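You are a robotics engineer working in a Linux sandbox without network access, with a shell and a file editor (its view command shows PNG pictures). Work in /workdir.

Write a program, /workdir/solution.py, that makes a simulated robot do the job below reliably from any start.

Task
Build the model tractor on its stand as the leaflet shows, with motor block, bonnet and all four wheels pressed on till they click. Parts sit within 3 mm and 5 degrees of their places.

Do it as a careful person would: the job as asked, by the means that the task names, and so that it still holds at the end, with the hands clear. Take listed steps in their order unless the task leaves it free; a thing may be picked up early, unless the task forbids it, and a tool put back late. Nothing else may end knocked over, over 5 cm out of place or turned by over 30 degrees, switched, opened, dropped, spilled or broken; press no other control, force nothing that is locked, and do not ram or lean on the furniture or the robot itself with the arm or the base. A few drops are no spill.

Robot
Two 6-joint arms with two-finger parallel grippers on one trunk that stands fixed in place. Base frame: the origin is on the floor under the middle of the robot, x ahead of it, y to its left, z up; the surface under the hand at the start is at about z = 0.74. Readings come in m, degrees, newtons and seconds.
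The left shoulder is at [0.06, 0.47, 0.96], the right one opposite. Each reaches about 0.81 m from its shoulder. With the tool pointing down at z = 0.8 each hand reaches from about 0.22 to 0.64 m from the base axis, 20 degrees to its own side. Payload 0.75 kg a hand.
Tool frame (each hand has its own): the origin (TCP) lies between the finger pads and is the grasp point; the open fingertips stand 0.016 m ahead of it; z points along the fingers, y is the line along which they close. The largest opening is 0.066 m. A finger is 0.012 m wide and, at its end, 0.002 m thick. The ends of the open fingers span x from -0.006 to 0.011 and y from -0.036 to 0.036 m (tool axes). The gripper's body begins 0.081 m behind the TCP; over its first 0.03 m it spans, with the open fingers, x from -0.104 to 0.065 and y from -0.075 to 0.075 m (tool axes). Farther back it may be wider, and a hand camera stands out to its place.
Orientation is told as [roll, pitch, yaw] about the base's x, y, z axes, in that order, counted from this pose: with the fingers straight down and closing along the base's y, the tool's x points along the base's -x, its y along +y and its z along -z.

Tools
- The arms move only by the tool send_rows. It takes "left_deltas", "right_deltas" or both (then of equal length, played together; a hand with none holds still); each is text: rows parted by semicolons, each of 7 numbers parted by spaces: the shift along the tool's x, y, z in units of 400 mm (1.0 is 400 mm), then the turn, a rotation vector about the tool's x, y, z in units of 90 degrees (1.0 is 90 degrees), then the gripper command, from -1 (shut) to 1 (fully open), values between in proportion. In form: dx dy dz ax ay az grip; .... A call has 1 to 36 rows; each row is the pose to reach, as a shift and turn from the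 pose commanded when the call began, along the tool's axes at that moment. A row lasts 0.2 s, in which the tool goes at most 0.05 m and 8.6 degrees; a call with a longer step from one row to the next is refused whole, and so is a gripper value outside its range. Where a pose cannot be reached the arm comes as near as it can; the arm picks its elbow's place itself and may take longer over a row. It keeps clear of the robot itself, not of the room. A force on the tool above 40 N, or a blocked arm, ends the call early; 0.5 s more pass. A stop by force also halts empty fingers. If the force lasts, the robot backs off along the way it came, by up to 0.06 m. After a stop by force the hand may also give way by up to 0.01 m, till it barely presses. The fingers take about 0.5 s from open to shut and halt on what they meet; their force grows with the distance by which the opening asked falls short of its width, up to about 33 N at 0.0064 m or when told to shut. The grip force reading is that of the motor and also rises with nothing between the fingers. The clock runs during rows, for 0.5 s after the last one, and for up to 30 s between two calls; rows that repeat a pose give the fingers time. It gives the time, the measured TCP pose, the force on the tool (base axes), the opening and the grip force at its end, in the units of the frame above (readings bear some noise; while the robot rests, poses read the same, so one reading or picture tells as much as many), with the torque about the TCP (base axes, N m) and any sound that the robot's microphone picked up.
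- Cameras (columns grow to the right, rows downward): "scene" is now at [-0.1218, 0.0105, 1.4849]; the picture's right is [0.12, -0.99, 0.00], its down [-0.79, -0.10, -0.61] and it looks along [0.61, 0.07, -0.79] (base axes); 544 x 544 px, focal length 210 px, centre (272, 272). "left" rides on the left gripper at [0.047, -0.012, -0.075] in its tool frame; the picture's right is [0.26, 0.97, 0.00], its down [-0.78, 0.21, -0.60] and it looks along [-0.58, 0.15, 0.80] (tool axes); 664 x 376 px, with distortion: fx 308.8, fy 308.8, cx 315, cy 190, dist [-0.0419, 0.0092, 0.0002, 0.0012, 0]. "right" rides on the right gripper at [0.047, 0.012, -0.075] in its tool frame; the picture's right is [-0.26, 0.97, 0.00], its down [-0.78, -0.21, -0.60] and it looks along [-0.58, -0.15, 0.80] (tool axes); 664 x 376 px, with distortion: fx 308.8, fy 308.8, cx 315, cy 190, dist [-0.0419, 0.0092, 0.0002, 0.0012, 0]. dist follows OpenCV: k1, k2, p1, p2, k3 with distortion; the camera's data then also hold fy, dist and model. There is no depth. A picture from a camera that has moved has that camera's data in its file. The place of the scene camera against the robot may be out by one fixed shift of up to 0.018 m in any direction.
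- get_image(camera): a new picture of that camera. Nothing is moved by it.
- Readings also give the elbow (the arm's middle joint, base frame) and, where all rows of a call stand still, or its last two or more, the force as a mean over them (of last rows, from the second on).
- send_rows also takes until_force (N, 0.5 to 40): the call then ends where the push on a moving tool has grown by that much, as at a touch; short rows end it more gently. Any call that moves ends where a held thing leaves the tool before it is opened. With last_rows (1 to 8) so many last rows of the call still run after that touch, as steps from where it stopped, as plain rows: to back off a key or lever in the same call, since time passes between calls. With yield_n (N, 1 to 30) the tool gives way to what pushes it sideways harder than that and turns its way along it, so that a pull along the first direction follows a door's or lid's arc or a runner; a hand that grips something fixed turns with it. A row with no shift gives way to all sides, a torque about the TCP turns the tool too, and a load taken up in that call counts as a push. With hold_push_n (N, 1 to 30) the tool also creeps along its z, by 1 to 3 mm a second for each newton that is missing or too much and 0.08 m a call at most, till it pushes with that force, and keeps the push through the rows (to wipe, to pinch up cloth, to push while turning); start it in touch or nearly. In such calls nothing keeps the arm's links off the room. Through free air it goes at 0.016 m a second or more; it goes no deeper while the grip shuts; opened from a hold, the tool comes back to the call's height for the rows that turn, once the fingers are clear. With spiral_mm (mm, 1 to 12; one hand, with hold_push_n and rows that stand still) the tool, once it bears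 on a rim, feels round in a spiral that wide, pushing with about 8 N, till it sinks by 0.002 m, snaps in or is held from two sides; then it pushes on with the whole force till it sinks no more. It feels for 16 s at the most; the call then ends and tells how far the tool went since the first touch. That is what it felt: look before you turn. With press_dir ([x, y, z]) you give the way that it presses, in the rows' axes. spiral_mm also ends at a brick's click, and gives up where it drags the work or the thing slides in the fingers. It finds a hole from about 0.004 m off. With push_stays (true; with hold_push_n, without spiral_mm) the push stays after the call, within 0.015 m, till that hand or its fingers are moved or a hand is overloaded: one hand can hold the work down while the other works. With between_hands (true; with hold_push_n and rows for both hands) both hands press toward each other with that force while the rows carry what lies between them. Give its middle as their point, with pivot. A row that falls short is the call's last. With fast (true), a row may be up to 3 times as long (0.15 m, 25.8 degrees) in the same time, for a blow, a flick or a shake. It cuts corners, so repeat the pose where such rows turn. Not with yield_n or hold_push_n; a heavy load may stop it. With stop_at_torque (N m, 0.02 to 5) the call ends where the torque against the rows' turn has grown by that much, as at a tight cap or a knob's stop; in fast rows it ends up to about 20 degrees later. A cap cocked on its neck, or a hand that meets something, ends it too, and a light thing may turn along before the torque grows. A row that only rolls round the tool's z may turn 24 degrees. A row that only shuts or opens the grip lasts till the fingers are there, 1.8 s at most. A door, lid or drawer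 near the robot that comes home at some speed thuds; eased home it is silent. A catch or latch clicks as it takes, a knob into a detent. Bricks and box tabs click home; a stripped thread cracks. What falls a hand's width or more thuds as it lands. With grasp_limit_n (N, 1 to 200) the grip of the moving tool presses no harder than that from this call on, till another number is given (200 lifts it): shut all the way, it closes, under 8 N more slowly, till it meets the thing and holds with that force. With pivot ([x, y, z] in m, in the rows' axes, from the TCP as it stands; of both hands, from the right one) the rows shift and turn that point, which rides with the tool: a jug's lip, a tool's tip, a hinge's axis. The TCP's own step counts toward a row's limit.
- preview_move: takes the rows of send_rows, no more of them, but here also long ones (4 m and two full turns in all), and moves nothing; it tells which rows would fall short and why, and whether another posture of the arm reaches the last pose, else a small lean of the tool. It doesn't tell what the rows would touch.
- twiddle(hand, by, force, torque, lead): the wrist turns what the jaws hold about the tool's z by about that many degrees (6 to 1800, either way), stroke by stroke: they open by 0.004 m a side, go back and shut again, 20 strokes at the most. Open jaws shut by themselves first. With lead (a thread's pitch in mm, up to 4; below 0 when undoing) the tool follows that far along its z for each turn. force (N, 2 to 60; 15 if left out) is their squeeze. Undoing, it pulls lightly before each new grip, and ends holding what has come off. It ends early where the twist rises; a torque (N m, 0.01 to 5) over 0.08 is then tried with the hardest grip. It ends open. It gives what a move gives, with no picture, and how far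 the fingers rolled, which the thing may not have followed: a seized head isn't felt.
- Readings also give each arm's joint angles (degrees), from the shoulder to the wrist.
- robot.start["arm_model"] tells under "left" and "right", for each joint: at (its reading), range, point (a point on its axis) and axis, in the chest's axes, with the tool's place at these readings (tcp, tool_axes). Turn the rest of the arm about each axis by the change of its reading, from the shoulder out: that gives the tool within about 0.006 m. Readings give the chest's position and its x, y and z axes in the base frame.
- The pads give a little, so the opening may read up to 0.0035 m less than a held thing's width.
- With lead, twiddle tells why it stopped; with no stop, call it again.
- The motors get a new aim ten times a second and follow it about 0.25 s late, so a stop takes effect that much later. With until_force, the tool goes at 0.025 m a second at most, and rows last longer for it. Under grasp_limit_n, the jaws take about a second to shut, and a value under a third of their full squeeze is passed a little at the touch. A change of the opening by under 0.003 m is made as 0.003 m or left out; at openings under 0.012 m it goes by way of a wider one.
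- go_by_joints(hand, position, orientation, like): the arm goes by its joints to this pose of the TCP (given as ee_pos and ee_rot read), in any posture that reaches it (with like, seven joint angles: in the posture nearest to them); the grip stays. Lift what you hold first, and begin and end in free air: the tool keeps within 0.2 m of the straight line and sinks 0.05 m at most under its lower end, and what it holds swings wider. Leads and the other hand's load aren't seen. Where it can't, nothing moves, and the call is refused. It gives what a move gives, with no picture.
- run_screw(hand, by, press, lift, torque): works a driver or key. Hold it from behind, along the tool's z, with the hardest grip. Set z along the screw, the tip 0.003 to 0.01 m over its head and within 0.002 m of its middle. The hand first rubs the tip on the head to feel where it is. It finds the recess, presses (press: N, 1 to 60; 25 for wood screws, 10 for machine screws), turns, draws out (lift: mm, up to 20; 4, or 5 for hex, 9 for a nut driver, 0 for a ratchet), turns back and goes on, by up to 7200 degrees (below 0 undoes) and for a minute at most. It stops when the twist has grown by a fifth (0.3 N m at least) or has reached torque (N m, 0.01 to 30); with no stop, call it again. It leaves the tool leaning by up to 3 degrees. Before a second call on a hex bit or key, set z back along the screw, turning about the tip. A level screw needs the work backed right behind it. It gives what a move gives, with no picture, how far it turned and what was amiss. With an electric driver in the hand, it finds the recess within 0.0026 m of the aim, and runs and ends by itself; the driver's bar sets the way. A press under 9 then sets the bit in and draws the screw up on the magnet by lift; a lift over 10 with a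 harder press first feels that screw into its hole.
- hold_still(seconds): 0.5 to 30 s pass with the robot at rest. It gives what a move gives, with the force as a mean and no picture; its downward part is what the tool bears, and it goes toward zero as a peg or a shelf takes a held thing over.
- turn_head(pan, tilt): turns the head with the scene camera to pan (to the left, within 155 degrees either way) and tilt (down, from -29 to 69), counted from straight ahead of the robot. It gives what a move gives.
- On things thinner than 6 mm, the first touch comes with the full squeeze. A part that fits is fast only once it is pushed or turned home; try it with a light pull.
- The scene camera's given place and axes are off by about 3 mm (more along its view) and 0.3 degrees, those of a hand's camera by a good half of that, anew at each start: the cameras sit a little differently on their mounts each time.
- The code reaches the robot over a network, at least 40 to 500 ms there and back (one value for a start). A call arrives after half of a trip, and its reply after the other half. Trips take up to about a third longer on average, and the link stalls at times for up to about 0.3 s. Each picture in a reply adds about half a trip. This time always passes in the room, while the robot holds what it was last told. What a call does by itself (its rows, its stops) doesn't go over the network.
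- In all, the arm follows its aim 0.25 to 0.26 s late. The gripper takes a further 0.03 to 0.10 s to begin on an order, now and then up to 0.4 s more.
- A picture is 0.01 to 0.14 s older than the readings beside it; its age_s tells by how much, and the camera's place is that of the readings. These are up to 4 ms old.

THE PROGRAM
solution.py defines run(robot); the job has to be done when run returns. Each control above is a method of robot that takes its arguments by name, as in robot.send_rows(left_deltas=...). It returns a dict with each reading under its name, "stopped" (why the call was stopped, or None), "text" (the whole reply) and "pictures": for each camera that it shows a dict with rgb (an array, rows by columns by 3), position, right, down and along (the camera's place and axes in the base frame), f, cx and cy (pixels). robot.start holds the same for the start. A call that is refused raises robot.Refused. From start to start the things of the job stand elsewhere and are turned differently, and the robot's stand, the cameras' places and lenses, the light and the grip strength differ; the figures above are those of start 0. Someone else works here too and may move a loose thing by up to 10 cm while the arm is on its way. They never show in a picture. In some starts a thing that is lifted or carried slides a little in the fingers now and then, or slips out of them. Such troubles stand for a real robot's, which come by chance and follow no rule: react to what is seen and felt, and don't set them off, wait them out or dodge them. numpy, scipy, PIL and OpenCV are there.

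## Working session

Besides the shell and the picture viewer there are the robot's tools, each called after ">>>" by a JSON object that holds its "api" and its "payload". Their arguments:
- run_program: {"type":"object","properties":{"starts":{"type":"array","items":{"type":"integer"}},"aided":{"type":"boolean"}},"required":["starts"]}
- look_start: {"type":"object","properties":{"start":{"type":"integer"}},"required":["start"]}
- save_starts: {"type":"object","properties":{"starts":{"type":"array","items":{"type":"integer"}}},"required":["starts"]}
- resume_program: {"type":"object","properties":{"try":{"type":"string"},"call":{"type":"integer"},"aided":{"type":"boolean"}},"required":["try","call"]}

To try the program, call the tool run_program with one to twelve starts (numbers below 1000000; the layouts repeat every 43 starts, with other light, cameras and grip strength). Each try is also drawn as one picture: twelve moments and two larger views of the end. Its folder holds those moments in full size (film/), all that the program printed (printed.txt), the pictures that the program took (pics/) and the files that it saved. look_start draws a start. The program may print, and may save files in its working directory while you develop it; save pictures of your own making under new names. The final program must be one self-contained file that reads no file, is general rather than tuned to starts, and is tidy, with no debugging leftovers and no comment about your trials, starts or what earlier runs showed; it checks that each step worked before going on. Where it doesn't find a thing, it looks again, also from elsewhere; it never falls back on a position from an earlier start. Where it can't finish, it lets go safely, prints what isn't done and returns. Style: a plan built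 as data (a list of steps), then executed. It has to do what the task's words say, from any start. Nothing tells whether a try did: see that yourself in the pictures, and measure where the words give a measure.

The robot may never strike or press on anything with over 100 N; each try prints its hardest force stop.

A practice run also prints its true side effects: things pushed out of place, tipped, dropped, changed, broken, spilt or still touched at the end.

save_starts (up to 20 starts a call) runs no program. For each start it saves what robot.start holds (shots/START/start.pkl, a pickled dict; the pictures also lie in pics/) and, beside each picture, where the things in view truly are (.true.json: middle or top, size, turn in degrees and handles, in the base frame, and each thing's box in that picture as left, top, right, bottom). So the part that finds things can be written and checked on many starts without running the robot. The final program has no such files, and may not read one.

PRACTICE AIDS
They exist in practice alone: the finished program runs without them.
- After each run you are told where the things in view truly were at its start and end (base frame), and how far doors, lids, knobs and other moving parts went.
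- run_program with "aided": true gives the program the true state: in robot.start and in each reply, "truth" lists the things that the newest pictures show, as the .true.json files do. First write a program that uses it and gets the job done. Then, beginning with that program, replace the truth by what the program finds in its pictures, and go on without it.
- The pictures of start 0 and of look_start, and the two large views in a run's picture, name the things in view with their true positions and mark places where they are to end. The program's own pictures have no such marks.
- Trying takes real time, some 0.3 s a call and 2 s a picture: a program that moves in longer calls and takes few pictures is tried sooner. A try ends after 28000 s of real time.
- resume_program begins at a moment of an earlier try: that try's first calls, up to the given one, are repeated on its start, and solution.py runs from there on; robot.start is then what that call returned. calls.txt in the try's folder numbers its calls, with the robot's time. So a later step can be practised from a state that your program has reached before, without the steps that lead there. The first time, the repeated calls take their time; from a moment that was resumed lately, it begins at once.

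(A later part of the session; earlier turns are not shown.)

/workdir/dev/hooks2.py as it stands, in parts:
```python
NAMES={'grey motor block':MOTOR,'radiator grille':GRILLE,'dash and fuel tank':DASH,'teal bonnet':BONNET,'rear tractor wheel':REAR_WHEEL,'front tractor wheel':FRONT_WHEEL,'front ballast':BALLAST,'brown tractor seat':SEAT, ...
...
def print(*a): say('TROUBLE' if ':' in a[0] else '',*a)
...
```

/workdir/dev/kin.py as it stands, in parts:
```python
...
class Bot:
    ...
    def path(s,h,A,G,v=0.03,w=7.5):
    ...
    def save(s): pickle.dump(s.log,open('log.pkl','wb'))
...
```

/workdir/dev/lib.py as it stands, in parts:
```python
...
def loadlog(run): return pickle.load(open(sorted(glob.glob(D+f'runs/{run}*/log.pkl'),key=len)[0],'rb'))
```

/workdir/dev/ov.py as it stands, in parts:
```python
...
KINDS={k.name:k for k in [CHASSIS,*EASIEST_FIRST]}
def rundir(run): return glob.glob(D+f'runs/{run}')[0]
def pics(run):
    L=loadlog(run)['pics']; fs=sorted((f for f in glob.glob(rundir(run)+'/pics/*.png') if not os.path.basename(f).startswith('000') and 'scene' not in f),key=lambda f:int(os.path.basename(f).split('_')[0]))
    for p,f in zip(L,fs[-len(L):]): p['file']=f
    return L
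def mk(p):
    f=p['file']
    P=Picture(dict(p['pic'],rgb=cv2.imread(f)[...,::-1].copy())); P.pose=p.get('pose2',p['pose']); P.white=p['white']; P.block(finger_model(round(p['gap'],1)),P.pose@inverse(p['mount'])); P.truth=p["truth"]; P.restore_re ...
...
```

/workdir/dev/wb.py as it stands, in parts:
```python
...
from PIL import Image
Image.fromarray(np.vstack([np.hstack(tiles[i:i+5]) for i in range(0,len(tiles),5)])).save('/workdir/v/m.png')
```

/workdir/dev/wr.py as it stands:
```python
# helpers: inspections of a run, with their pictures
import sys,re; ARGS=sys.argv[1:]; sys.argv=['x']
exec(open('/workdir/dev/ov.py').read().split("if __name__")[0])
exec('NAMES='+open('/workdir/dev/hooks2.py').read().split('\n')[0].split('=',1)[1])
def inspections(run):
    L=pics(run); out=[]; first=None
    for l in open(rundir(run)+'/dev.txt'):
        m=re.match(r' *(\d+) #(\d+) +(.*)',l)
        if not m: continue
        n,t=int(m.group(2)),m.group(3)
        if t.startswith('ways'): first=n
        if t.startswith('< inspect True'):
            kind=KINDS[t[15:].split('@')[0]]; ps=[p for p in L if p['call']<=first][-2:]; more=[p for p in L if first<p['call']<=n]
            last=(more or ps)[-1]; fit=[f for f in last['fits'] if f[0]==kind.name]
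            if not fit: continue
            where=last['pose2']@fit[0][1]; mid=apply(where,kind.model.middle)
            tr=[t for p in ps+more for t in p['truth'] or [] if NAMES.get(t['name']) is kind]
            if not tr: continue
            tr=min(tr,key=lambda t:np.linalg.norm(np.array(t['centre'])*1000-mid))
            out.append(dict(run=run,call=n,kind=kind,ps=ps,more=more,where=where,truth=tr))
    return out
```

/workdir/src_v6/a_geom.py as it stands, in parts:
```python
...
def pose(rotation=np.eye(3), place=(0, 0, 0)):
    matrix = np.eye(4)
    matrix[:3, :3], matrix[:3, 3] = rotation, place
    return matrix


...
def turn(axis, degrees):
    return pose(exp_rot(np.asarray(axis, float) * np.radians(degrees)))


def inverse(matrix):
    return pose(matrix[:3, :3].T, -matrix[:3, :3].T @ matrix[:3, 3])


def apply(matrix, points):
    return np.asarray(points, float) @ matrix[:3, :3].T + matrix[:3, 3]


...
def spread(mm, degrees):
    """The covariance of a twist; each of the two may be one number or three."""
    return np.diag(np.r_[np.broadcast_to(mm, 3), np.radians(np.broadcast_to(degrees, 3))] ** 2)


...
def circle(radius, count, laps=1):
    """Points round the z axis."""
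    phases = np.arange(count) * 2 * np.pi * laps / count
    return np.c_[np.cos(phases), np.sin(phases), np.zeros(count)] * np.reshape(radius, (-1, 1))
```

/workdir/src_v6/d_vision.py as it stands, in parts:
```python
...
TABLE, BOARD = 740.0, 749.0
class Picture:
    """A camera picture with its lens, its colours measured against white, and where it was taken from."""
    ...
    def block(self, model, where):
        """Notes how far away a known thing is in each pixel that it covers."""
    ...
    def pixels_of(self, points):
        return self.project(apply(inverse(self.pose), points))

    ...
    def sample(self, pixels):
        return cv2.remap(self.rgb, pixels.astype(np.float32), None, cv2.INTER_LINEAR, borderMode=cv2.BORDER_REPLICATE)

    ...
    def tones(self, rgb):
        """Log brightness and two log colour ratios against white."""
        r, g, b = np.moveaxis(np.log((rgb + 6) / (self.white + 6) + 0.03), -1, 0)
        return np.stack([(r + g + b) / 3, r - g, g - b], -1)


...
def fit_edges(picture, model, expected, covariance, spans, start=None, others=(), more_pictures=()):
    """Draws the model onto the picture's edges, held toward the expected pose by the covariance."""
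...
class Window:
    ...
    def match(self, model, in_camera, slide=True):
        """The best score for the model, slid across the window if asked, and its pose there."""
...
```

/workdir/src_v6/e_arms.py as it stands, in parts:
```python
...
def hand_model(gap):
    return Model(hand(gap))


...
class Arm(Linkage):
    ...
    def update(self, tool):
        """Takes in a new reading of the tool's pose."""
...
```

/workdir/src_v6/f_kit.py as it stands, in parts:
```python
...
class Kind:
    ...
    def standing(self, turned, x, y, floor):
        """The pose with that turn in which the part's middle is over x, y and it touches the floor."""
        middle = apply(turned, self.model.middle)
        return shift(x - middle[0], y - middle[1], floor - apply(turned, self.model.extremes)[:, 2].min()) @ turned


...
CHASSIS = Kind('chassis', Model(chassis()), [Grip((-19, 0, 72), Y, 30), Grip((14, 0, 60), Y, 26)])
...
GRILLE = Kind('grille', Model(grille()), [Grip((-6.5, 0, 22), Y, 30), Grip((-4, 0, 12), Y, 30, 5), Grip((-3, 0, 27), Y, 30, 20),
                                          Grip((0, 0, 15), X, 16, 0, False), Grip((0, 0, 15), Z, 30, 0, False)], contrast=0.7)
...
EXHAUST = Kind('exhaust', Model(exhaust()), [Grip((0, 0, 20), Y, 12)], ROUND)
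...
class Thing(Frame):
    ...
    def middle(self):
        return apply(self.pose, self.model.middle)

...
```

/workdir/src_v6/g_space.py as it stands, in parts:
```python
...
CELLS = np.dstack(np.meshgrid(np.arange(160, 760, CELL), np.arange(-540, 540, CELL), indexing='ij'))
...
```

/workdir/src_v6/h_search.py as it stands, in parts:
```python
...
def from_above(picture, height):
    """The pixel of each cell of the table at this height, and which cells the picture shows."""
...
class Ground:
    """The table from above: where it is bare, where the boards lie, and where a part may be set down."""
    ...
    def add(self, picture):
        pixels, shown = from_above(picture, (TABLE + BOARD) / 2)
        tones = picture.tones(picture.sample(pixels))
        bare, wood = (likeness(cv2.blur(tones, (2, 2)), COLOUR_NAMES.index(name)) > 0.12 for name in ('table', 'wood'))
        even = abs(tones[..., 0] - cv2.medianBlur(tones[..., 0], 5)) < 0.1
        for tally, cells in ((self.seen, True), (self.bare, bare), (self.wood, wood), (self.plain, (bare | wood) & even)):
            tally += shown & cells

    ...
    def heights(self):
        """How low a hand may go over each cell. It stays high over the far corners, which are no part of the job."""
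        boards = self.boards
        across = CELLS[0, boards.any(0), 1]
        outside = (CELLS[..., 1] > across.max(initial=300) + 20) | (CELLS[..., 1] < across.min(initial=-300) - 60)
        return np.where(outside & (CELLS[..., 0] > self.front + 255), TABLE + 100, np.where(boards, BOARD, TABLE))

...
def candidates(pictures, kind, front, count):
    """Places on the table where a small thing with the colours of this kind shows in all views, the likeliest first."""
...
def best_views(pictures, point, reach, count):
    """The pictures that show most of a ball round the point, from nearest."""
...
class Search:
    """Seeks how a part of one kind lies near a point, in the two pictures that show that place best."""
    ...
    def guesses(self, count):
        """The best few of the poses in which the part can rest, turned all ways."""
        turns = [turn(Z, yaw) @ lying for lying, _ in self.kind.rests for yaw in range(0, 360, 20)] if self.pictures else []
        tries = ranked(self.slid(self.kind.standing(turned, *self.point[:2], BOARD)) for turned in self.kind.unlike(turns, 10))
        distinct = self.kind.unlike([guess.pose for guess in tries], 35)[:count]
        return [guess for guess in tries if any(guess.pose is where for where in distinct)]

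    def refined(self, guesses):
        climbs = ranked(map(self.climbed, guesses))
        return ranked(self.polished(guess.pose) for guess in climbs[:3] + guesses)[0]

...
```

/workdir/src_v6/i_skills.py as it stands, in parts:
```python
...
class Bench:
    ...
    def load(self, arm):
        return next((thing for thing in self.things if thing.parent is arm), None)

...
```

```bash
cd /workdir && cat dev/ov.py | head -40; cat src/c0_colours.py; ls dev
```

```text
# ov.py RUN 'calls' cols width [raw]
import sys; sys.path.insert(0,'/workdir/dev')
from lib import *
exec(src()); np.set_printoptions(precision=1,suppress=True,linewidth=170)
KINDS={k.name:k for k in [CHASSIS,*EASIEST_FIRST]}
def rundir(run): return glob.glob(D+f'runs/{run}')[0]
def pics(run):
    L=loadlog(run)['pics']; fs=sorted((f for f in glob.glob(rundir(run)+'/pics/*.png') if not os.path.basename(f).startswith('000') and 'scene' not in f),key=lambda f:int(os.path.basename(f).split('_')[0]))
    for p,f in zip(L,fs[-len(L):]): p['file']=f
    return L
def mk(p):
    f=p['file']
    P=Picture(dict(p['pic'],rgb=cv2.imread(f)[...,::-1].copy())); P.pose=p.get('pose2',p['pose']); P.white=p['white']; P.block(finger_model(round(p['gap'],1)),P.pose@inverse(p['mount'])); P.truth=p["truth"]; P.restore_red(); return P
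def model_of(name,fitted):
    m=KINDS[name].model
    return Model(m.solids+[s.at(pl) for n,pl in fitted for s in KINDS[n].model.solids]) if fitted else m
def overlay(P,items,k=2):
    im=cv2.resize((255*(P.rgb[...,::-1].clip(0,255)/255)**.7).astype(np.uint8),None,fx=k,fy=k,interpolation=cv2.INTER_CUBIC)
    for model,inc,col in items:
        e=visible_edges(P,model,inc,spacing=3.5)
        for q in P.project(apply(inc,e.points)): cv2.circle(im,tuple(np.rint(((q+.5)*k-.5)*8).astype(int).tolist()),8,col,-1,cv2.LINE_AA,3)
    return im
if __name__=='__main__':
    run=sys.argv[1]; L={p['call']:p for p in pics(run)}; ims=[]
    for c in eval(sys.argv[2]):
        if c not in L: continue
        p=L[c]; P=mk(p)
        items=[] if len(sys.argv)>5 else [(model_of(n,f),after,((0,255,0) if n=='chassis' else (255,0,255)) if r else (0,0,255)) for n,before,after,r,f in p.get('tried',[])]
        ims.append(lab(overlay(P,items)[::-1,::-1].copy(),f"{c} {p['cam']}"))
    sheet(ims,int(sys.argv[3]),int(sys.argv[4]))
# ---------------------------------------------------------------- what the things look like

# Log brightness, log red over green and log green over blue against the table's white: mean and spread of each.
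COLOURS = {
    'blue': (-0.75, 0.45, -0.09, 0.06, -0.26, 0.07),
    'frame': (-0.75, 0.50, 0.00, 0.035, -0.05, 0.045),
    'black': (-1.40, 0.45, 0.07, 0.07, 0.05, 0.10),
    'steel': (-0.60, 0.55, 0.02, 0.11, 0.05, 0.10),
    'teal': (-0.80, 0.45, -0.70, 0.30, -0.02, 0.06),
    'grey': (-0.52, 0.35, 0.035, 0.045, 0.01, 0.07),
    'cream': (-0.45, 0.42, 0.10, 0.05, 0.25, 0.08),
    'yellow': (-0.60, 0.45, 0.29, 0.10, 0.90, 0.25),
    'brown': (-1.08, 0.40, 0.44, 0.11, 0.22, 0.11),
    'red': (-0.85, 0.40, 0.75, 0.16, 0.45, 0.18),
    'copper': (-1.05, 0.35, 0.40, 0.14, 0.28, 0.16),
    'orange': (-0.55, 0.35, 0.30, 0.18, 0.38, 0.22),
    'bars': (-1.00, 0.50, 0.11, 0.08, 0.20, 0.15),
    'pipe': (-0.70, 0.35, 0.06, 0.07, 0.07, 0.11),
    'table': (-0.05, 0.35, 0.00, 0.025, 0.00, 0.035),
    'wood': (-0.18, 0.35, 0.15, 0.035, 0.24, 0.055),
}
COLOUR_NAMES = list(COLOURS)
COLOUR_MEANS = np.array(list(COLOURS.values()), np.float32)[:, 0::2]
COLOUR_SPREADS = np.array(list(COLOURS.values()), np.float32)[:, 1::2]


COLOUR_PEAKS = (COLOUR_SPREADS[-1].prod() / COLOUR_SPREADS.prod(1)) ** 0.25
b1.py
b2.py
b3.py
ba.py
ba0.py
basic.py
build.py
cast.pkl
chassis_fit.pkl
chassis_views.pkl
ck.py
cr2.py
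crops.py
d1.py
d2.py
d3.py
d4.py
d5.py
d6.py
det.py
e1.py
e2.py
e3.py
e4.py
en.py
f1.py
f2.py
f3.py
f4.py
f5.py
f6.py
f7.py
fit.json
g1.py
g2.py
g3.py
h1.py
h2.py
h3.py
hooks.py
hooks2.py
k1.py
k2.py
k3.py
k4.py
k5.py
k6.py
k7.py
k8.py
k9.py
kin.py
lg.sh
lib.py
m1.py
m10.py
m11.py
m12.py
m13.py
m2.py
m3.py
m4.py
m5.py
m6.py
m7.py
m8.py
m9.py
models0.py
mont.py
ov.py
sh2.py
sheet.py
sp.py
st.py
survey.pkl
t1.py
t2.py
t3.py
t4.py
tab.py
tab2.py
views_air.pkl
views_ballast.pkl
views_bonnet.pkl
views_dash.pkl
views_exhaust.pkl
views_front.pkl
views_grille.pkl
views_motor.pkl
views_mudguard.pkl
views_rear.pkl
views_roll.pkl
views_seat.pkl
views_steering.pkl
wa.py
wb.py
wc.py
wd.py
we.py
wr.py
x1.py
x2.py
x3.py
x4.py
x5.py
x6.py
x7.py
x8.py
```

```bash
cd /workdir && cat > dev/sv.py <<'EOF'
# survey dataset helpers
exec(open('/workdir/dev/wr.py').read())
def survey_set(run):
    L=pics(run); n=None
    for l in open(rundir(run)+'/dev.txt'):
        if '< survey' in l: n=int(l.split('#')[1].split()[0]); break
    ps=[p for p in L if p['call']<=n]; ov=ps[-14:]
    ch=[p for p in ps if any(f[0]=='chassis' for f in p['fits'])][-1]; chassis=ch['pose2']@[f for f in ch['fits'] if f[0]=='chassis'][-1][1]
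    truth={}
    for p in ps:
        for t in p['truth'] or []:
            k=NAMES.get(t['name']); c=np.array(t['centre'])*1000
            if k and k is not CHASSIS and not any(np.linalg.norm(c-x['c'])<25 for x in truth.setdefault(k,[])): truth[k].append(dict(t,c=c))
    P=[]
    for p in ov:
        q=mk(p); q.block(CHASSIS.model.without_plate,chassis); q.block(hand_model(round(p['other'][1])),p['other'][0]); q.call=p['call']; P.append(q)
    g=Ground()
    for q in P: g.add(q)
    return P,truth,g,chassis
RUNS=sorted(os.path.basename(d) for d in glob.glob(D+'runs/01[567]_start*') if os.path.exists(d+'/log.pkl'))
EOF
cat > dev/sv1.py <<'EOF'
exec(open('/workdir/dev/sv.py').read())
kind=KINDS[ARGS[0]]; tiles=[]
for run in [r for r in RUNS if r.startswith(ARGS[1])]:
    P,truth,g,ch=survey_set(run)
    for t in truth.get(kind,[]):
        c=candidates(P,kind,g.front,40); rank=[i for i,x in enumerate(c) if np.linalg.norm((x-t['c'])[:2])<22]
        s=Search(P,kind,t['c']); r=s.refined(s.guesses(2)) if s.pictures else None
        print(run,t['c'],t.get('tilt'),'rank',rank[:1],r and '%.0f/%.2f err %.0f'%(r.score,r.support,np.linalg.norm(apply(r.pose,kind.model.middle)-t['c'])))
        for q in s.pictures:
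            u=q.pixels_of(t['c']); im=cv2.getRectSubPix(q.rgb.clip(0,255).astype(np.uint8),(90,90),(float(u[0]),float(u[1])))
            im=cv2.resize(im,(225,225),interpolation=cv2.INTER_CUBIC); cv2.putText(im,f"{run[9:]} r{rank[:1]}",(3,14),0,.5,(255,0,0),1); tiles.append(im)
while len(tiles)%6: tiles.append(tiles[0]*0)
from PIL import Image
Image.fromarray(np.vstack([np.hstack(tiles[i:i+6]) for i in range(0,len(tiles),6)])).save('/workdir/v/m.png')
EOF
export OMP_NUM_THREADS=1 OPENBLAS_NUM_THREADS=1; time python3 dev/sv1.py grille 017
```

```text
017_start44 [337. 293. 764.] 0 rank [3] 255/0.16 err 10
017_start49 [459. 323. 764.] 0 rank [13] 269/0.08 err 37
017_start53 [467. 254. 764.] 0 rank [2] 1764/0.27 err 6
017_start54 [429. 231. 764.] 0 rank [] -139/0.05 err 42
017_start56 [507. 209. 764.] 0 rank [2] 1399/0.34 err 5
017_start58 [286. 214. 764.] 0 rank [15] 557/0.06 err 39
017_start60 [296. 179. 764.] 0 rank [0] 2615/0.40 err 12
017_start61 [421. 140. 764.] 0 rank [3] 2071/0.39 err 3
017_start64 [478. 228. 764.] 0 rank [] 631/0.13 err 42
017_start67 [467. 192. 764.] 0 rank [] 1341/0.36 err 4
017_start73 [330. 202. 764.] 0 rank [2] 227/0.14 err 52
017_start82 [431. 194. 764.] 0 rank [14] 510/0.23 err 6
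real	0m59.784s
user	0m58.559s
sys	0m0.836s
```

View /workdir/v/m.png

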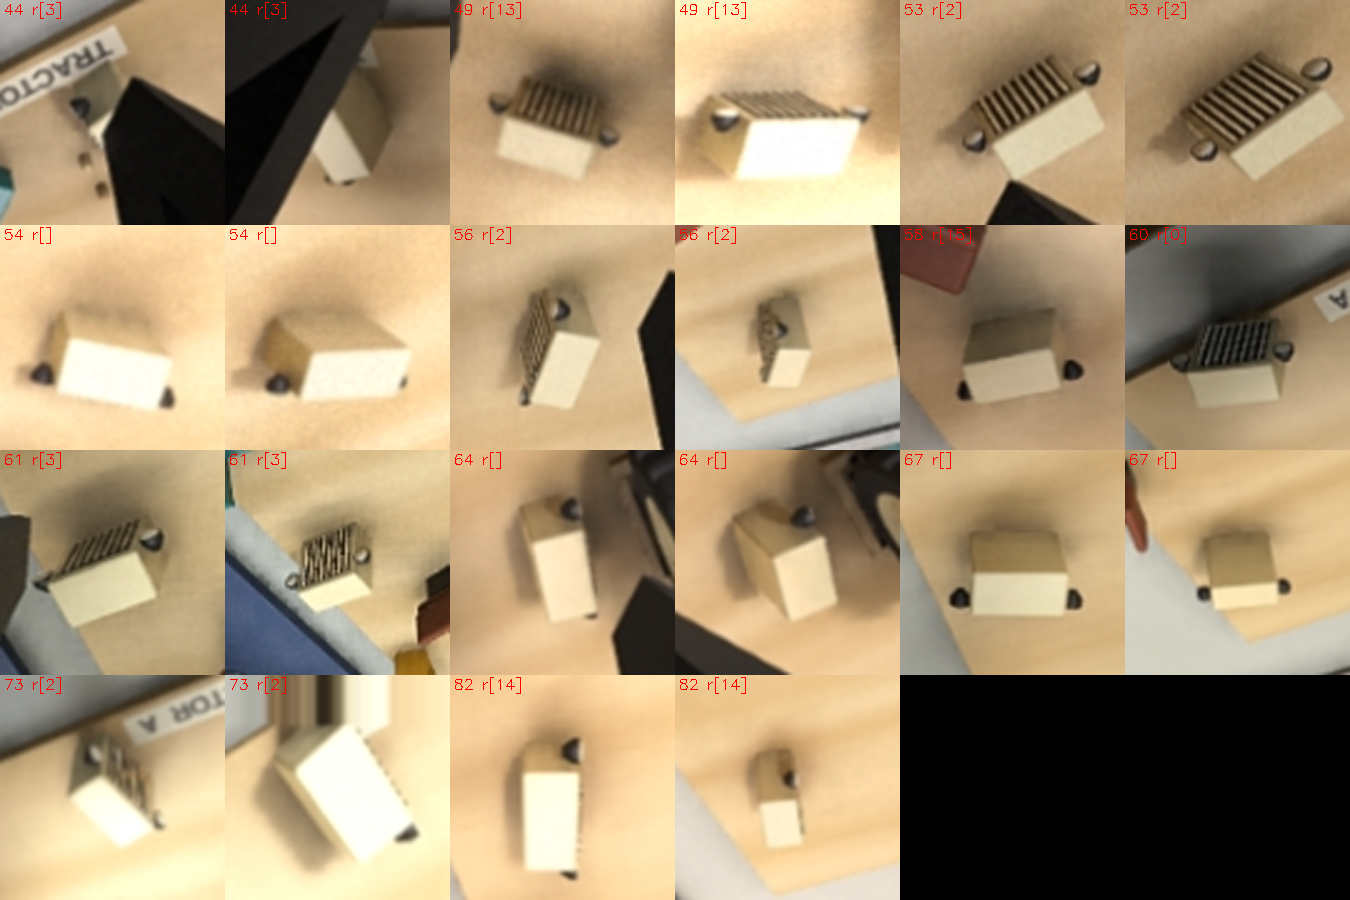

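```bash
cd /workdir && cat > dev/sv2.py <<'EOF'
exec(open('/workdir/dev/wr.py').read())
from collections import defaultdict
pre=ARGS[0]; S=defaultdict(list); I=defaultdict(list)
for d in sorted(glob.glob(D+f'runs/{pre}*_start*')):
    run=os.path.basename(d)
    if not os.path.exists(d+'/log.pkl'): continue
    L=loadlog(run)['pics']; first=True; ways=None
    for l in open(d+'/dev.txt'):
        m=re.match(r' *(\d+) #(\d+) +(.*)',l)
        if not m: continue
        n,t=int(m.group(2)),m.group(3)
        if t.startswith('< survey'): first=False
        m=re.match(r'< sightings ([a-z ]+) \[(.*?)\] (-?\d+)/([\d.]+)',t)
        tr=lambda k,ps:[np.array(x['centre'])*1000 for p in ps for x in p['truth'] or [] if NAMES.get(x['name']) is KINDS[k]]
        if m and first:
            k=m.group(1); c=np.array(m.group(2).split(),float); e=min([np.linalg.norm((c-x)[:2]) for x in tr(k,[p for p in L if p['call']<=n])]+[999])
            S[k].append((e,int(m.group(3)),float(m.group(4)),run[9:],float(t.split('cpu')[1])))
        if t.startswith('ways'): ways=t.split()[1].split('/')
        m=re.match(r'< inspect (True|False) ([a-z ]+)@\[(.*?)\]',t)
        if m and ways:
            k=m.group(2); c=np.array(m.group(3).split(),float); e=min([np.linalg.norm((c-x)[:2]) for x in tr(k,[p for p in L if n-8<=p['call']<=n])]+[999])
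            I[k,e<15].append((int(ways[0]),float(ways[1]),m.group(1)[0],run[1:3]+run[9:],n)); ways=None
for k,v in S.items(): print(k,len(v),'cpu %.0f'%np.mean([x[4] for x in v]),'good',np.percentile([x[1] for x in v if x[0]<25],[0,50]),'%.2f'%min(x[2] for x in v if x[0]<25),'BAD',[(x[3],x[1],x[2]) for x in v if x[0]>=25])
for k in KINDS:
    if I[k,True]: print(k,len(I[k,True]),'median',np.median([x[0] for x in I[k,True]]),'low',sorted(I[k,True])[:3],'| FALSE',sorted(I[k,False])[::-1][:4])
EOF
python3 dev/sv2.py 017 | sed "s/'//g"
```

```text
rear wheel 24 cpu 3 good [5152. 7273.] 0.48 BAD []
front wheel 24 cpu 3 good [2166.  3480.5] 0.43 BAD [(60, 3629, 0.52), (61, 3875, 0.56), (64, 4125, 0.53), (73, 3762, 0.52)]
bonnet 12 cpu 12 good [3909.  6602.5] 0.26 BAD []
mudguard 24 cpu 5 good [2831. 4692.] 0.40 BAD []
dash 12 cpu 10 good [2132. 3070.] 0.29 BAD []
ballast 12 cpu 3 good [2326.  3271.5] 0.37 BAD []
air cleaner 12 cpu 3 good [1651. 1985.] 0.63 BAD []
seat 12 cpu 3 good [3012. 3645.] 0.44 BAD []
motor block 12 cpu 6 good [2990. 4097.] 0.37 BAD []
roll bar 12 cpu 5 good [4255. 5968.] 0.46 BAD []
steering wheel 12 cpu 3 good [2583.  3304.5] 0.47 BAD []
grille 12 cpu 10 good [ 908. 1680.] 0.26 BAD [(49, 629, 0.15), (54, 1166, 0.19), (67, 824, 0.33), (73, 954, 0.22), (82, 517, 0.14)]
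exhaust 12 cpu 6 good [ 850. 1056.] 0.48 BAD [(49, 1249, 0.34), (53, 638, 0.41), (54, 793, 0.3), (60, 1081, 0.44), (64, 802, 0.38), (73, 941, 0.37), (82, 615, 0.36)]
rear wheel 24 median 13059.5 low [(12112, 0.5, T, 1773, 573), (12116, 0.5, T, 1756, 288), (12310, 0.47, T, 1758, 311)] | FALSE []
front wheel 19 median 7477.0 low [(6309, 0.64, T, 1758, 444), (6430, 0.64, T, 1749, 409), (6645, 0.55, T, 1782, 455)] | FALSE [(8181, 0.74, T, 1761, 463), (7794, 0.67, T, 1764, 522), (7771, 0.69, T, 1758, 392), (7643, 0.68, T, 1760, 473)]
bonnet 16 median 7292.0 low [(6602, 0.33, T, 1758, 244), (6617, 0.35, T, 1773, 491), (6704, 0.39, T, 1753, 209)] | FALSE [(393, 0.15, F, 1760, 256)]
mudguard 28 median 5245.5 low [(2939, 0.51, T, 1767, 593), (4152, 0.44, T, 1773, 841), (4520, 0.52, T, 1754, 756)] | FALSE [(262, 0.1, F, 1753, 505)]
dash 18 median 2979.5 low [(2227, 0.32, T, 1767, 206), (2428, 0.48, T, 1753, 180), (2590, 0.32, T, 1754, 205)] | FALSE []
ballast 27 median 3477.0 low [(2890, 0.46, T, 1754, 548), (2932, 0.41, T, 1754, 473), (3055, 0.46, T, 1773, 754)] | FALSE []
air cleaner 9 median 2156.0 low [(2004, 0.68, T, 1756, 786), (2018, 0.7, T, 1753, 620), (2097, 0.73, T, 1758, 1066)] | FALSE []
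seat 12 median 3623.5 low [(2989, 0.43, T, 1773, 785), (3034, 0.52, T, 1761, 584), (3245, 0.51, T, 1754, 699)] | FALSE []
motor block 38 median 3830.0 low [(1996, 0.27, T, 1773, 149), (2484, 0.39, T, 1773, 222), (2875, 0.35, T, 1782, 140)] | FALSE []
roll bar 14 median 6314.0 low [(4972, 0.41, T, 1773, 868), (5543, 0.42, T, 1754, 802), (5876, 0.52, T, 1758, 1012)] | FALSE [(2, 0.0, F, 1744, 983)]
steering wheel 13 median 3896.0 low [(3585, 0.59, T, 1773, 898), (3695, 0.65, T, 1758, 1040), (3743, 0.63, T, 1754, 828)] | FALSE []
grille 14 median 1505.5 low [(956, 0.17, T, 1744, 158), (959, 0.14, F, 1744, 176), (1155, 0.28, T, 1773, 374)] | FALSE [(1297, 0.18, T, 1754, 173), (1092, 0.31, T, 1749, 194), (975, 0.18, T, 1754, 199), (916, 0.14, F, 1773, 317)]
exhaust 7 median 1168.0 low [(1003, 0.44, T, 1761, 829), (1015, 0.42, T, 1767, 733), (1059, 0.47, T, 1761, 743)] | FALSE [(1148, 0.39, T, 1760, 794), (1027, 0.4, T, 1760, 770), (1025, 0.32, T, 1760, 836), (948, 0.31, T, 1760, 813)]
```

```bash
cd /workdir && export OMP_NUM_THREADS=1 OPENBLAS_NUM_THREADS=1; python3 dev/sv1.py exhaust 017; grep -h 'sightings exhaust' runs/017_start{49,53,54,60,64,73,82}/dev.txt | cut -c1-170
```

```text
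017_start44 [ 552. -151.  773.] 0 rank [12] 985/0.48 err 6
017_start49 [ 530. -113.  773.] 0 rank [19] 1172/0.51 err 6
017_start53 [ 684. -168.  764.] 0 rank [19] 1716/0.67 err 7
017_start54 [ 627. -232.  764.] 0 rank [22] 1697/0.69 err 6
017_start56 [ 518. -105.  773.] 0 rank [13] 1635/0.60 err 5
017_start58 [ 580. -180.  764.] 0 rank [19] 1216/0.59 err 7
017_start60 [ 638. -183.  764.] 0 rank [22] 1315/0.61 err 10
017_start61 [ 562. -224.  773.] 0 rank [21] 977/0.51 err 4
017_start64 [ 631. -203.  764.] 0 rank [14] 1273/0.63 err 7
017_start67 [ 528. -174.  773.] 0 rank [16] 735/0.39 err 3
017_start73 [ 614. -129.  764.] 0 rank [11] 1263/0.62 err 4
017_start82 [ 585. -116.  764.] 0 rank [13] 1441/0.64 err 9
  88 #57 < sightings exhaust [ 611. -143.  753.] 1249/0.34 [ 529. -120.  774.] 991/0.51 [ 435. -361.  759.] 614/0.23 cpu10.6
  98 #57 < sightings exhaust [355. 306. 752.] 638/0.41 cpu2.8
  86 #57 < sightings exhaust [ 443. -401.  748.] 793/0.30 [678. 103. 757.] 634/0.30 [ 288. -195.  751.] 551/0.31 cpu9.4
2221 #894 < sightings exhaust [ 323. -400.  758.] 758/0.33 [ 559. -395.  747.] 628/0.35 [ 466. -368.  749.] 207/0.17 cpu5.4
2293 #937 < sightings exhaust [ 626. -236.  768.] 1779/0.68 [300. 273. 752.] 462/0.19 [ 291. -279.  757.] 450/0.21 cpu4.8
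2293 #937 < sightings exhaust [ 626. -236.  768.] 1779/0.68 [300. 273. 752.] 462/0.19 [ 291. -279.  757.] 450/0.21 cpu5.0
  90 #57 < sightings exhaust [306. 235. 749.] 1081/0.44 cpu2.2
  89 #57 < sightings exhaust [340. 146. 748.] 802/0.38 cpu3.1
 478 #213 < sightings exhaust [341. 145. 746.] 835/0.39 cpu2.7
 615 #261 < sightings exhaust [ 627. -207.  767.] 1349/0.61 [335. 152. 748.] 777/0.36 [566. 353. 768.] 563/0.18 cpu8.5
 750 #318 < sightings exhaust [340. 146. 748.] 810/0.38 cpu2.9
2130 #832 < sightings exhaust [484. 191. 762.] 647/0.37 cpu1.5
2276 #890 < sightings exhaust [337. 168. 750.] 990/0.39 [496. 224. 756.] 495/0.32 cpu1.6
  81 #57 < sightings exhaust [ 673. -122.  742.] 941/0.37 [ 439. -406.  750.] 773/0.29 [308. 229. 751.] 626/0.22 cpu4.7
 703 #312 < sightings exhaust [ 670. -122.  748.] 965/0.31 [ 442. -406.  749.] 753/0.29 [302. 226. 750.] 671/0.24 cpu11.1
2221 #959 < sightings exhaust [ 614. -127.  764.] 1116/0.60 cpu1.5
  88 #57 < sightings exhaust [240. 285. 731.] 615/0.36 cpu2.6
```

View /workdir/v/m.png

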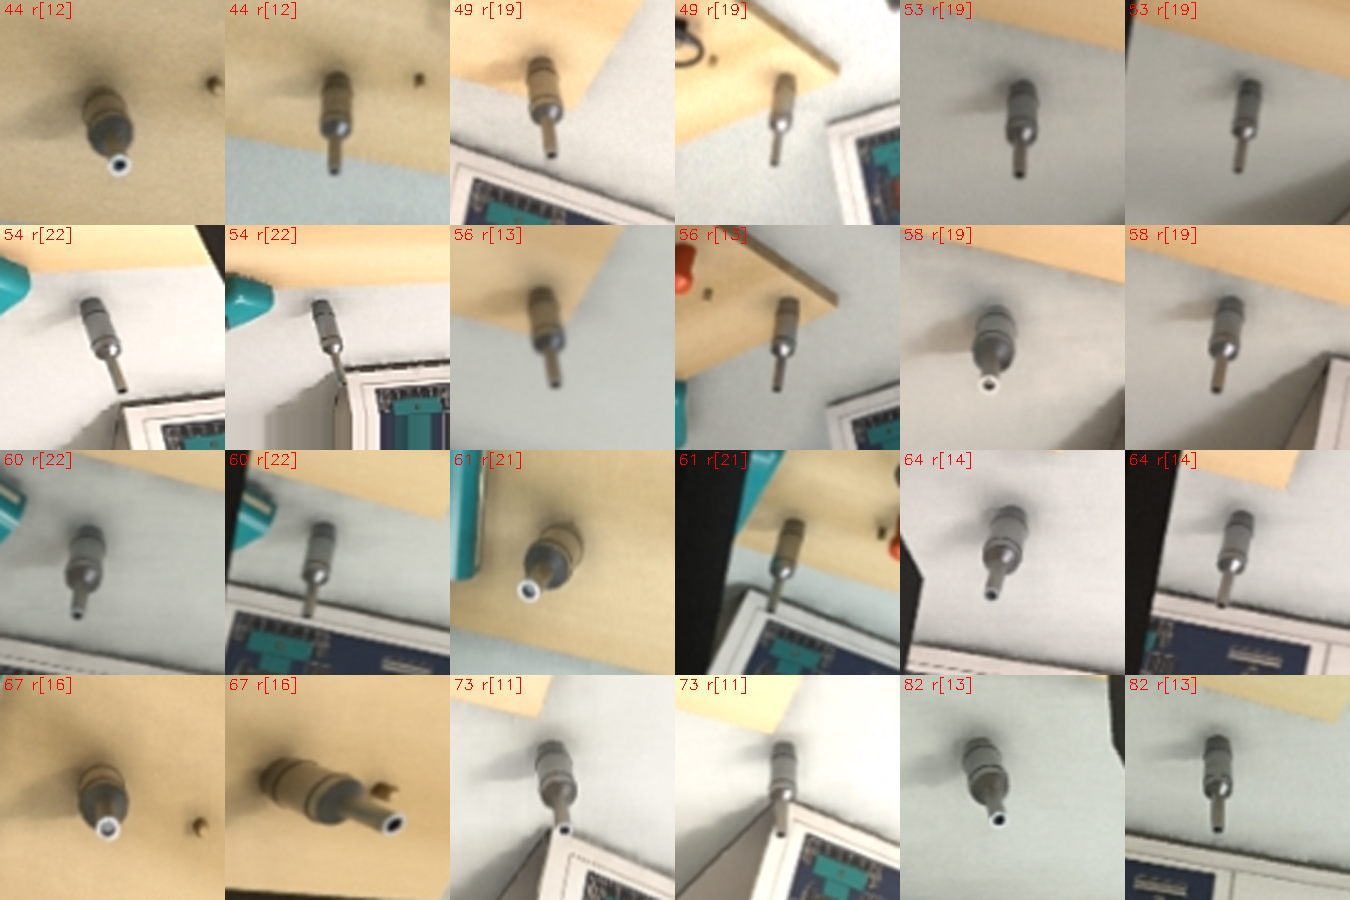

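```bash
cd /workdir && cat >> dev/sv.py <<'EOF'
def restore(run,call):
    class U(pickle.Unpickler):
        def persistent_load(s,k): return None if k=='robot' else globals()[k]
        def find_class(s,m,n): return globals()[n] if n in globals() and not m.startswith(('numpy','scipy','builtins','copyreg','functools')) else super().find_class(m,n)
    return U(open(D+f'runs/{run}/ck_{call}.pkl','rb')).load()
def blocked_set(run,skip=('grille','exhaust')):
    P,truth,g,ch=survey_set(run)
    b=restore(run,min(int(f.split('ck_')[1][:-4]) for f in glob.glob(D+f'runs/{run}/ck_*')))
    for part in b.parts:
        if part.found and part.kind.name not in skip:
            for q in P: q.block(part.kind.model,part.pose)
    return P,truth,g,b
def mosaic(P,h=BOARD+8):
    acc=np.zeros((*CELLS.shape[:2],3),np.float32); n=np.zeros(CELLS.shape[:2],np.float32)
    for q in P:
        px,sh=from_above(q,h); acc+=q.sample(px)/q.white*170*sh[...,None]; n+=sh
    return (acc/(n[...,None]+1e-3)).clip(0,255).astype(np.uint8)
EOF
cat > dev/sv3.py <<'EOF'
exec(open('/workdir/dev/sv.py').read())
ims=[]
for run in ARGS:
    P,truth,g,b=blocked_set(run); im=cv2.resize(mosaic(P),None,fx=2,fy=2,interpolation=cv2.INTER_CUBIC)[::-1,::-1].copy()
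    uv=lambda p:(int(im.shape[1]-1-(p[1]+540)/1.5),int(im.shape[0]-1-(p[0]-160)/1.5))
    for kind,col,d in ((GRILLE,(255,0,0),-14),(EXHAUST,(0,0,255),4)):
        for t in truth[kind]: cv2.circle(im,uv(t['c']),16,col,1)
        for i,c in enumerate(candidates(P,kind,g.front,12)): u=uv(c); cv2.putText(im,str(i),(u[0]+d,u[1]+5),0,.45,col,1)
    ims.append(im)
from PIL import Image
Image.fromarray(np.vstack([np.hstack(ims[i:i+2]) for i in range(0,len(ims),2)])).save('/workdir/v/m.png')
EOF
export OMP_NUM_THREADS=1 OPENBLAS_NUM_THREADS=1; time python3 dev/sv3.py 017_start{49,53,54,64,67,82}
```

```text
real	0m33.912s
user	0m32.946s
sys	0m0.770s
```

View /workdir/v/m.png

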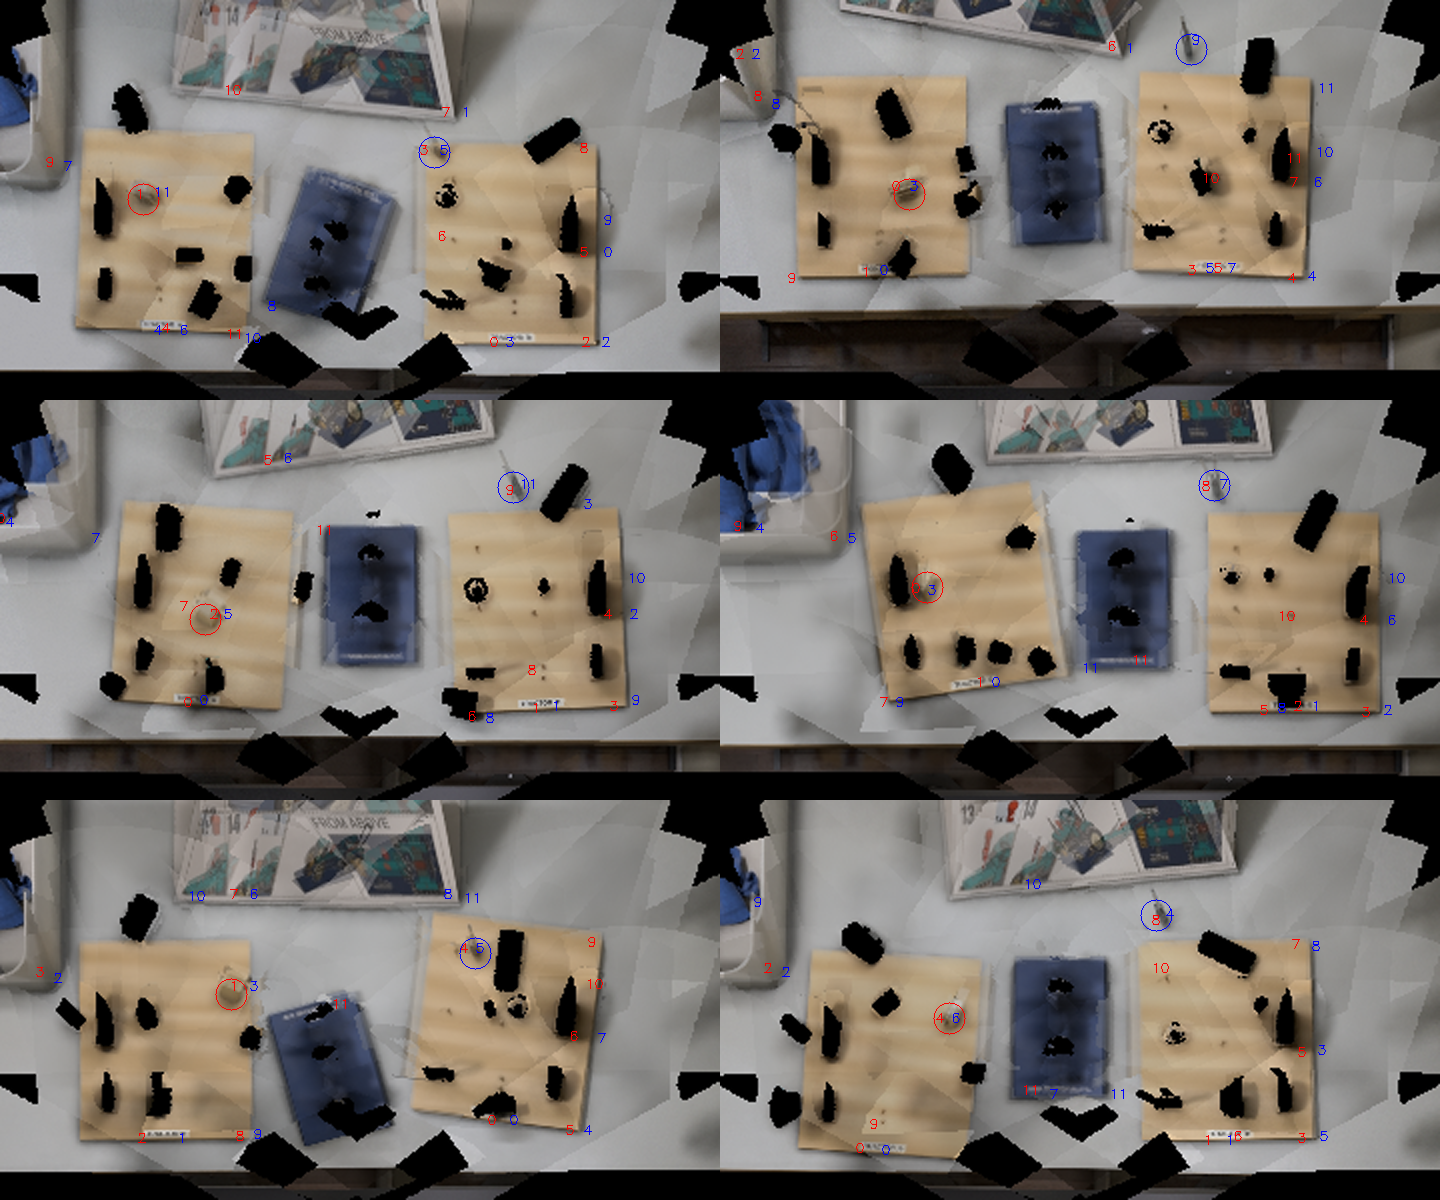

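```bash
cd /workdir && cat > dev/sv4.py <<'EOF'
exec(open('/workdir/dev/sv.py').read())
out={}
for run in RUNS[int(ARGS[0])::2]:
    try: P,truth,g,b=blocked_set(run)
    except Exception as e: print(run,repr(e)); continue
    for q in P: q.rgb=q.rgb.astype(np.float16); q.blocked=q.blocked.astype(np.float16); q.truth=None
    pickle.dump(([q.__dict__ for q in P],{k.name:v for k,v in truth.items()},g.front,g.heights(),g.boards),open(f'/tmp/sv_{run}.pkl','wb'))
EOF
cat >> dev/sv.py <<'EOF'
def cached(run):
    ds,truth,front,floor,boards=pickle.load(open(f'/tmp/sv_{run}.pkl','rb')); P=[]
    for d in ds:
        q=Picture.__new__(Picture); q.__dict__.update(d); q.rgb=q.rgb.astype(np.float32); q.blocked=q.blocked.astype(np.float32); P.append(q)
    return P,{KINDS[k]:v for k,v in truth.items()},front,floor
def true_pose(kind,t): return kind.standing(turn(Z,t['yaw']-90),*t['c'][:2],t['c'][2]-kind.model.middle[2])
EOF
export OMP_NUM_THREADS=1 OPENBLAS_NUM_THREADS=1; df -h /tmp | tail -1; python3 dev/sv4.py 0 & python3 dev/sv4.py 1; wait; ls /tmp/sv_* | wc -l; du -sh /tmp/sv_* | head -1
cat > dev/sv5.py <<'EOF'
exec(open('/workdir/dev/sv.py').read())
for run in [r for r in RUNS if r.startswith('017')]:
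    P,truth,front,floor=cached(run); t=truth[GRILLE][0]; w=true_pose(GRILLE,t)
    for q in best_views(P,t['c'],25,2):
        f=fit_edges(q,GRILLE.model,inverse(q.pose)@w,spread(4,1),(8,6,4,3,2)); ww=q.pose@f.in_camera
        top=np.median(q.sample(q.pixels_of(apply(ww,[(x,y,30) for x in(-3,0,3) for y in(-9,0,9)]))[None])[0],0)
        bg=np.median(q.sample(q.pixels_of(apply(ww,circle(42,24)))[None])[0],0)
        print(run[9:],'sup %.2f'%f.support,'top',top.round(),'bg',bg.round(),'white',q.white.round(),'tones',*['%.2f'%x for x in q.tones(top)],'|',*['%.2f'%x for x in q.tones(bg)])
EOF
python3 dev/sv5.py
```

```text
/dev/vda        252G  7.7G   74G  10% /
36
28M	/tmp/sv_015_start0.pkl
44 sup 0.55 top [16. 15. 12.] bg [167. 153. 123.] white [192. 189. 183.] tones -2.00 0.03 0.09 | -0.20 0.07 0.17
44 sup 0.37 top [209. 192. 162.] bg [74. 64. 51.] white [188. 185. 179.] tones 0.04 0.06 0.13 | -0.94 0.10 0.16
49 sup 0.23 top [242. 221. 184.] bg [204. 167. 125.] white [233. 229. 222.] tones -0.03 0.07 0.14 | -0.29 0.17 0.24
49 sup 0.15 top [259. 255. 255.] bg [276. 246. 196.] white [254. 249. 241.] tones 0.06 -0.00 -0.03 | -0.01 0.09 0.18
53 sup 0.26 top [221. 210. 173.] bg [198. 169. 129.] white [188. 186. 180.] tones 0.11 0.04 0.15 | -0.09 0.14 0.22
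53 sup 0.23 top [205. 193. 157.] bg [183. 155. 121.] white [168. 166. 160.] tones 0.13 0.05 0.16 | -0.05 0.14 0.19
54 sup 0.07 top [263. 254. 240.] bg [264. 227. 178.] white [246. 239. 229.] tones 0.08 0.01 0.01 | -0.04 0.11 0.19
54 sup 0.22 top [266. 252. 229.] bg [255. 220. 172.] white [242. 235. 225.] tones 0.09 0.02 0.05 | -0.06 0.12 0.19
56 sup 0.33 top [244. 228. 193.] bg [214. 182. 139.] white [199. 198. 191.] tones 0.14 0.06 0.13 | -0.07 0.15 0.21
56 sup 0.33 top [252. 232. 193.] bg [224. 194. 150.] white [186. 187. 184.] tones 0.21 0.08 0.16 | 0.04 0.14 0.23
58 sup 0.43 top [191. 171. 140.] bg [177. 147. 112.] white [218. 219. 222.] tones -0.23 0.11 0.20 | -0.37 0.18 0.26
60 sup 0.40 top [176. 164. 134.] bg [138. 124. 100.] white [185. 187. 184.] tones -0.13 0.08 0.17 | -0.37 0.11 0.18
61 sup 0.40 top [224. 214. 173.] bg [175. 153. 123.] white [210. 216. 205.] tones -0.01 0.07 0.15 | -0.29 0.15 0.15
61 sup 0.34 top [264. 249. 203.] bg [212. 192. 148.] white [184. 190. 182.] tones 0.26 0.09 0.16 | 0.01 0.12 0.21
64 sup 0.30 top [258. 232. 192.] bg [201. 165. 124.] white [212. 205. 195.] tones 0.13 0.07 0.13 | -0.19 0.15 0.22
64 sup 0.39 top [246. 221. 176.] bg [210. 171. 123.] white [209. 202. 192.] tones 0.08 0.07 0.17 | -0.16 0.16 0.26
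67 sup 0.31 top [228. 217. 178.] bg [211. 179. 137.] white [196. 195. 181.] tones 0.11 0.04 0.11 | -0.06 0.15 0.18
67 sup 0.40 top [253. 231. 182.] bg [222. 192. 142.] white [198. 196. 181.] tones 0.16 0.08 0.15 | -0.02 0.13 0.20
73 sup 0.28 top [255. 255. 244.] bg [221. 192. 149.] white [243. 246. 235.] tones 0.07 0.01 -0.00 | -0.22 0.14 0.19
73 sup 0.31 top [255. 255. 249.] bg [266. 241. 192.] white [254. 258. 247.] tones 0.03 0.02 -0.02 | -0.06 0.11 0.17
82 sup 0.23 top [267. 255. 235.] bg [252. 209. 161.] white [244. 232. 214.] tones 0.12 0.00 0.00 | -0.08 0.13 0.17
82 sup 0.22 top [264. 240. 205.] bg [245. 210. 159.] white [229. 218. 200.] tones 0.11 0.04 0.07 | -0.03 0.10 0.18/workdir/dev/sv4.py:6: RuntimeWarning: overflow encountered in cast
  for q in P: q.rgb=q.rgb.astype(np.float16); q.blocked=q.blocked.astype(np.float16); q.truth=None
/workdir/dev/sv4.py:6: RuntimeWarning: overflow encountered in cast
  for q in P: q.rgb=q.rgb.astype(np.float16); q.blocked=q.blocked.astype(np.float16); q.truth=None
```

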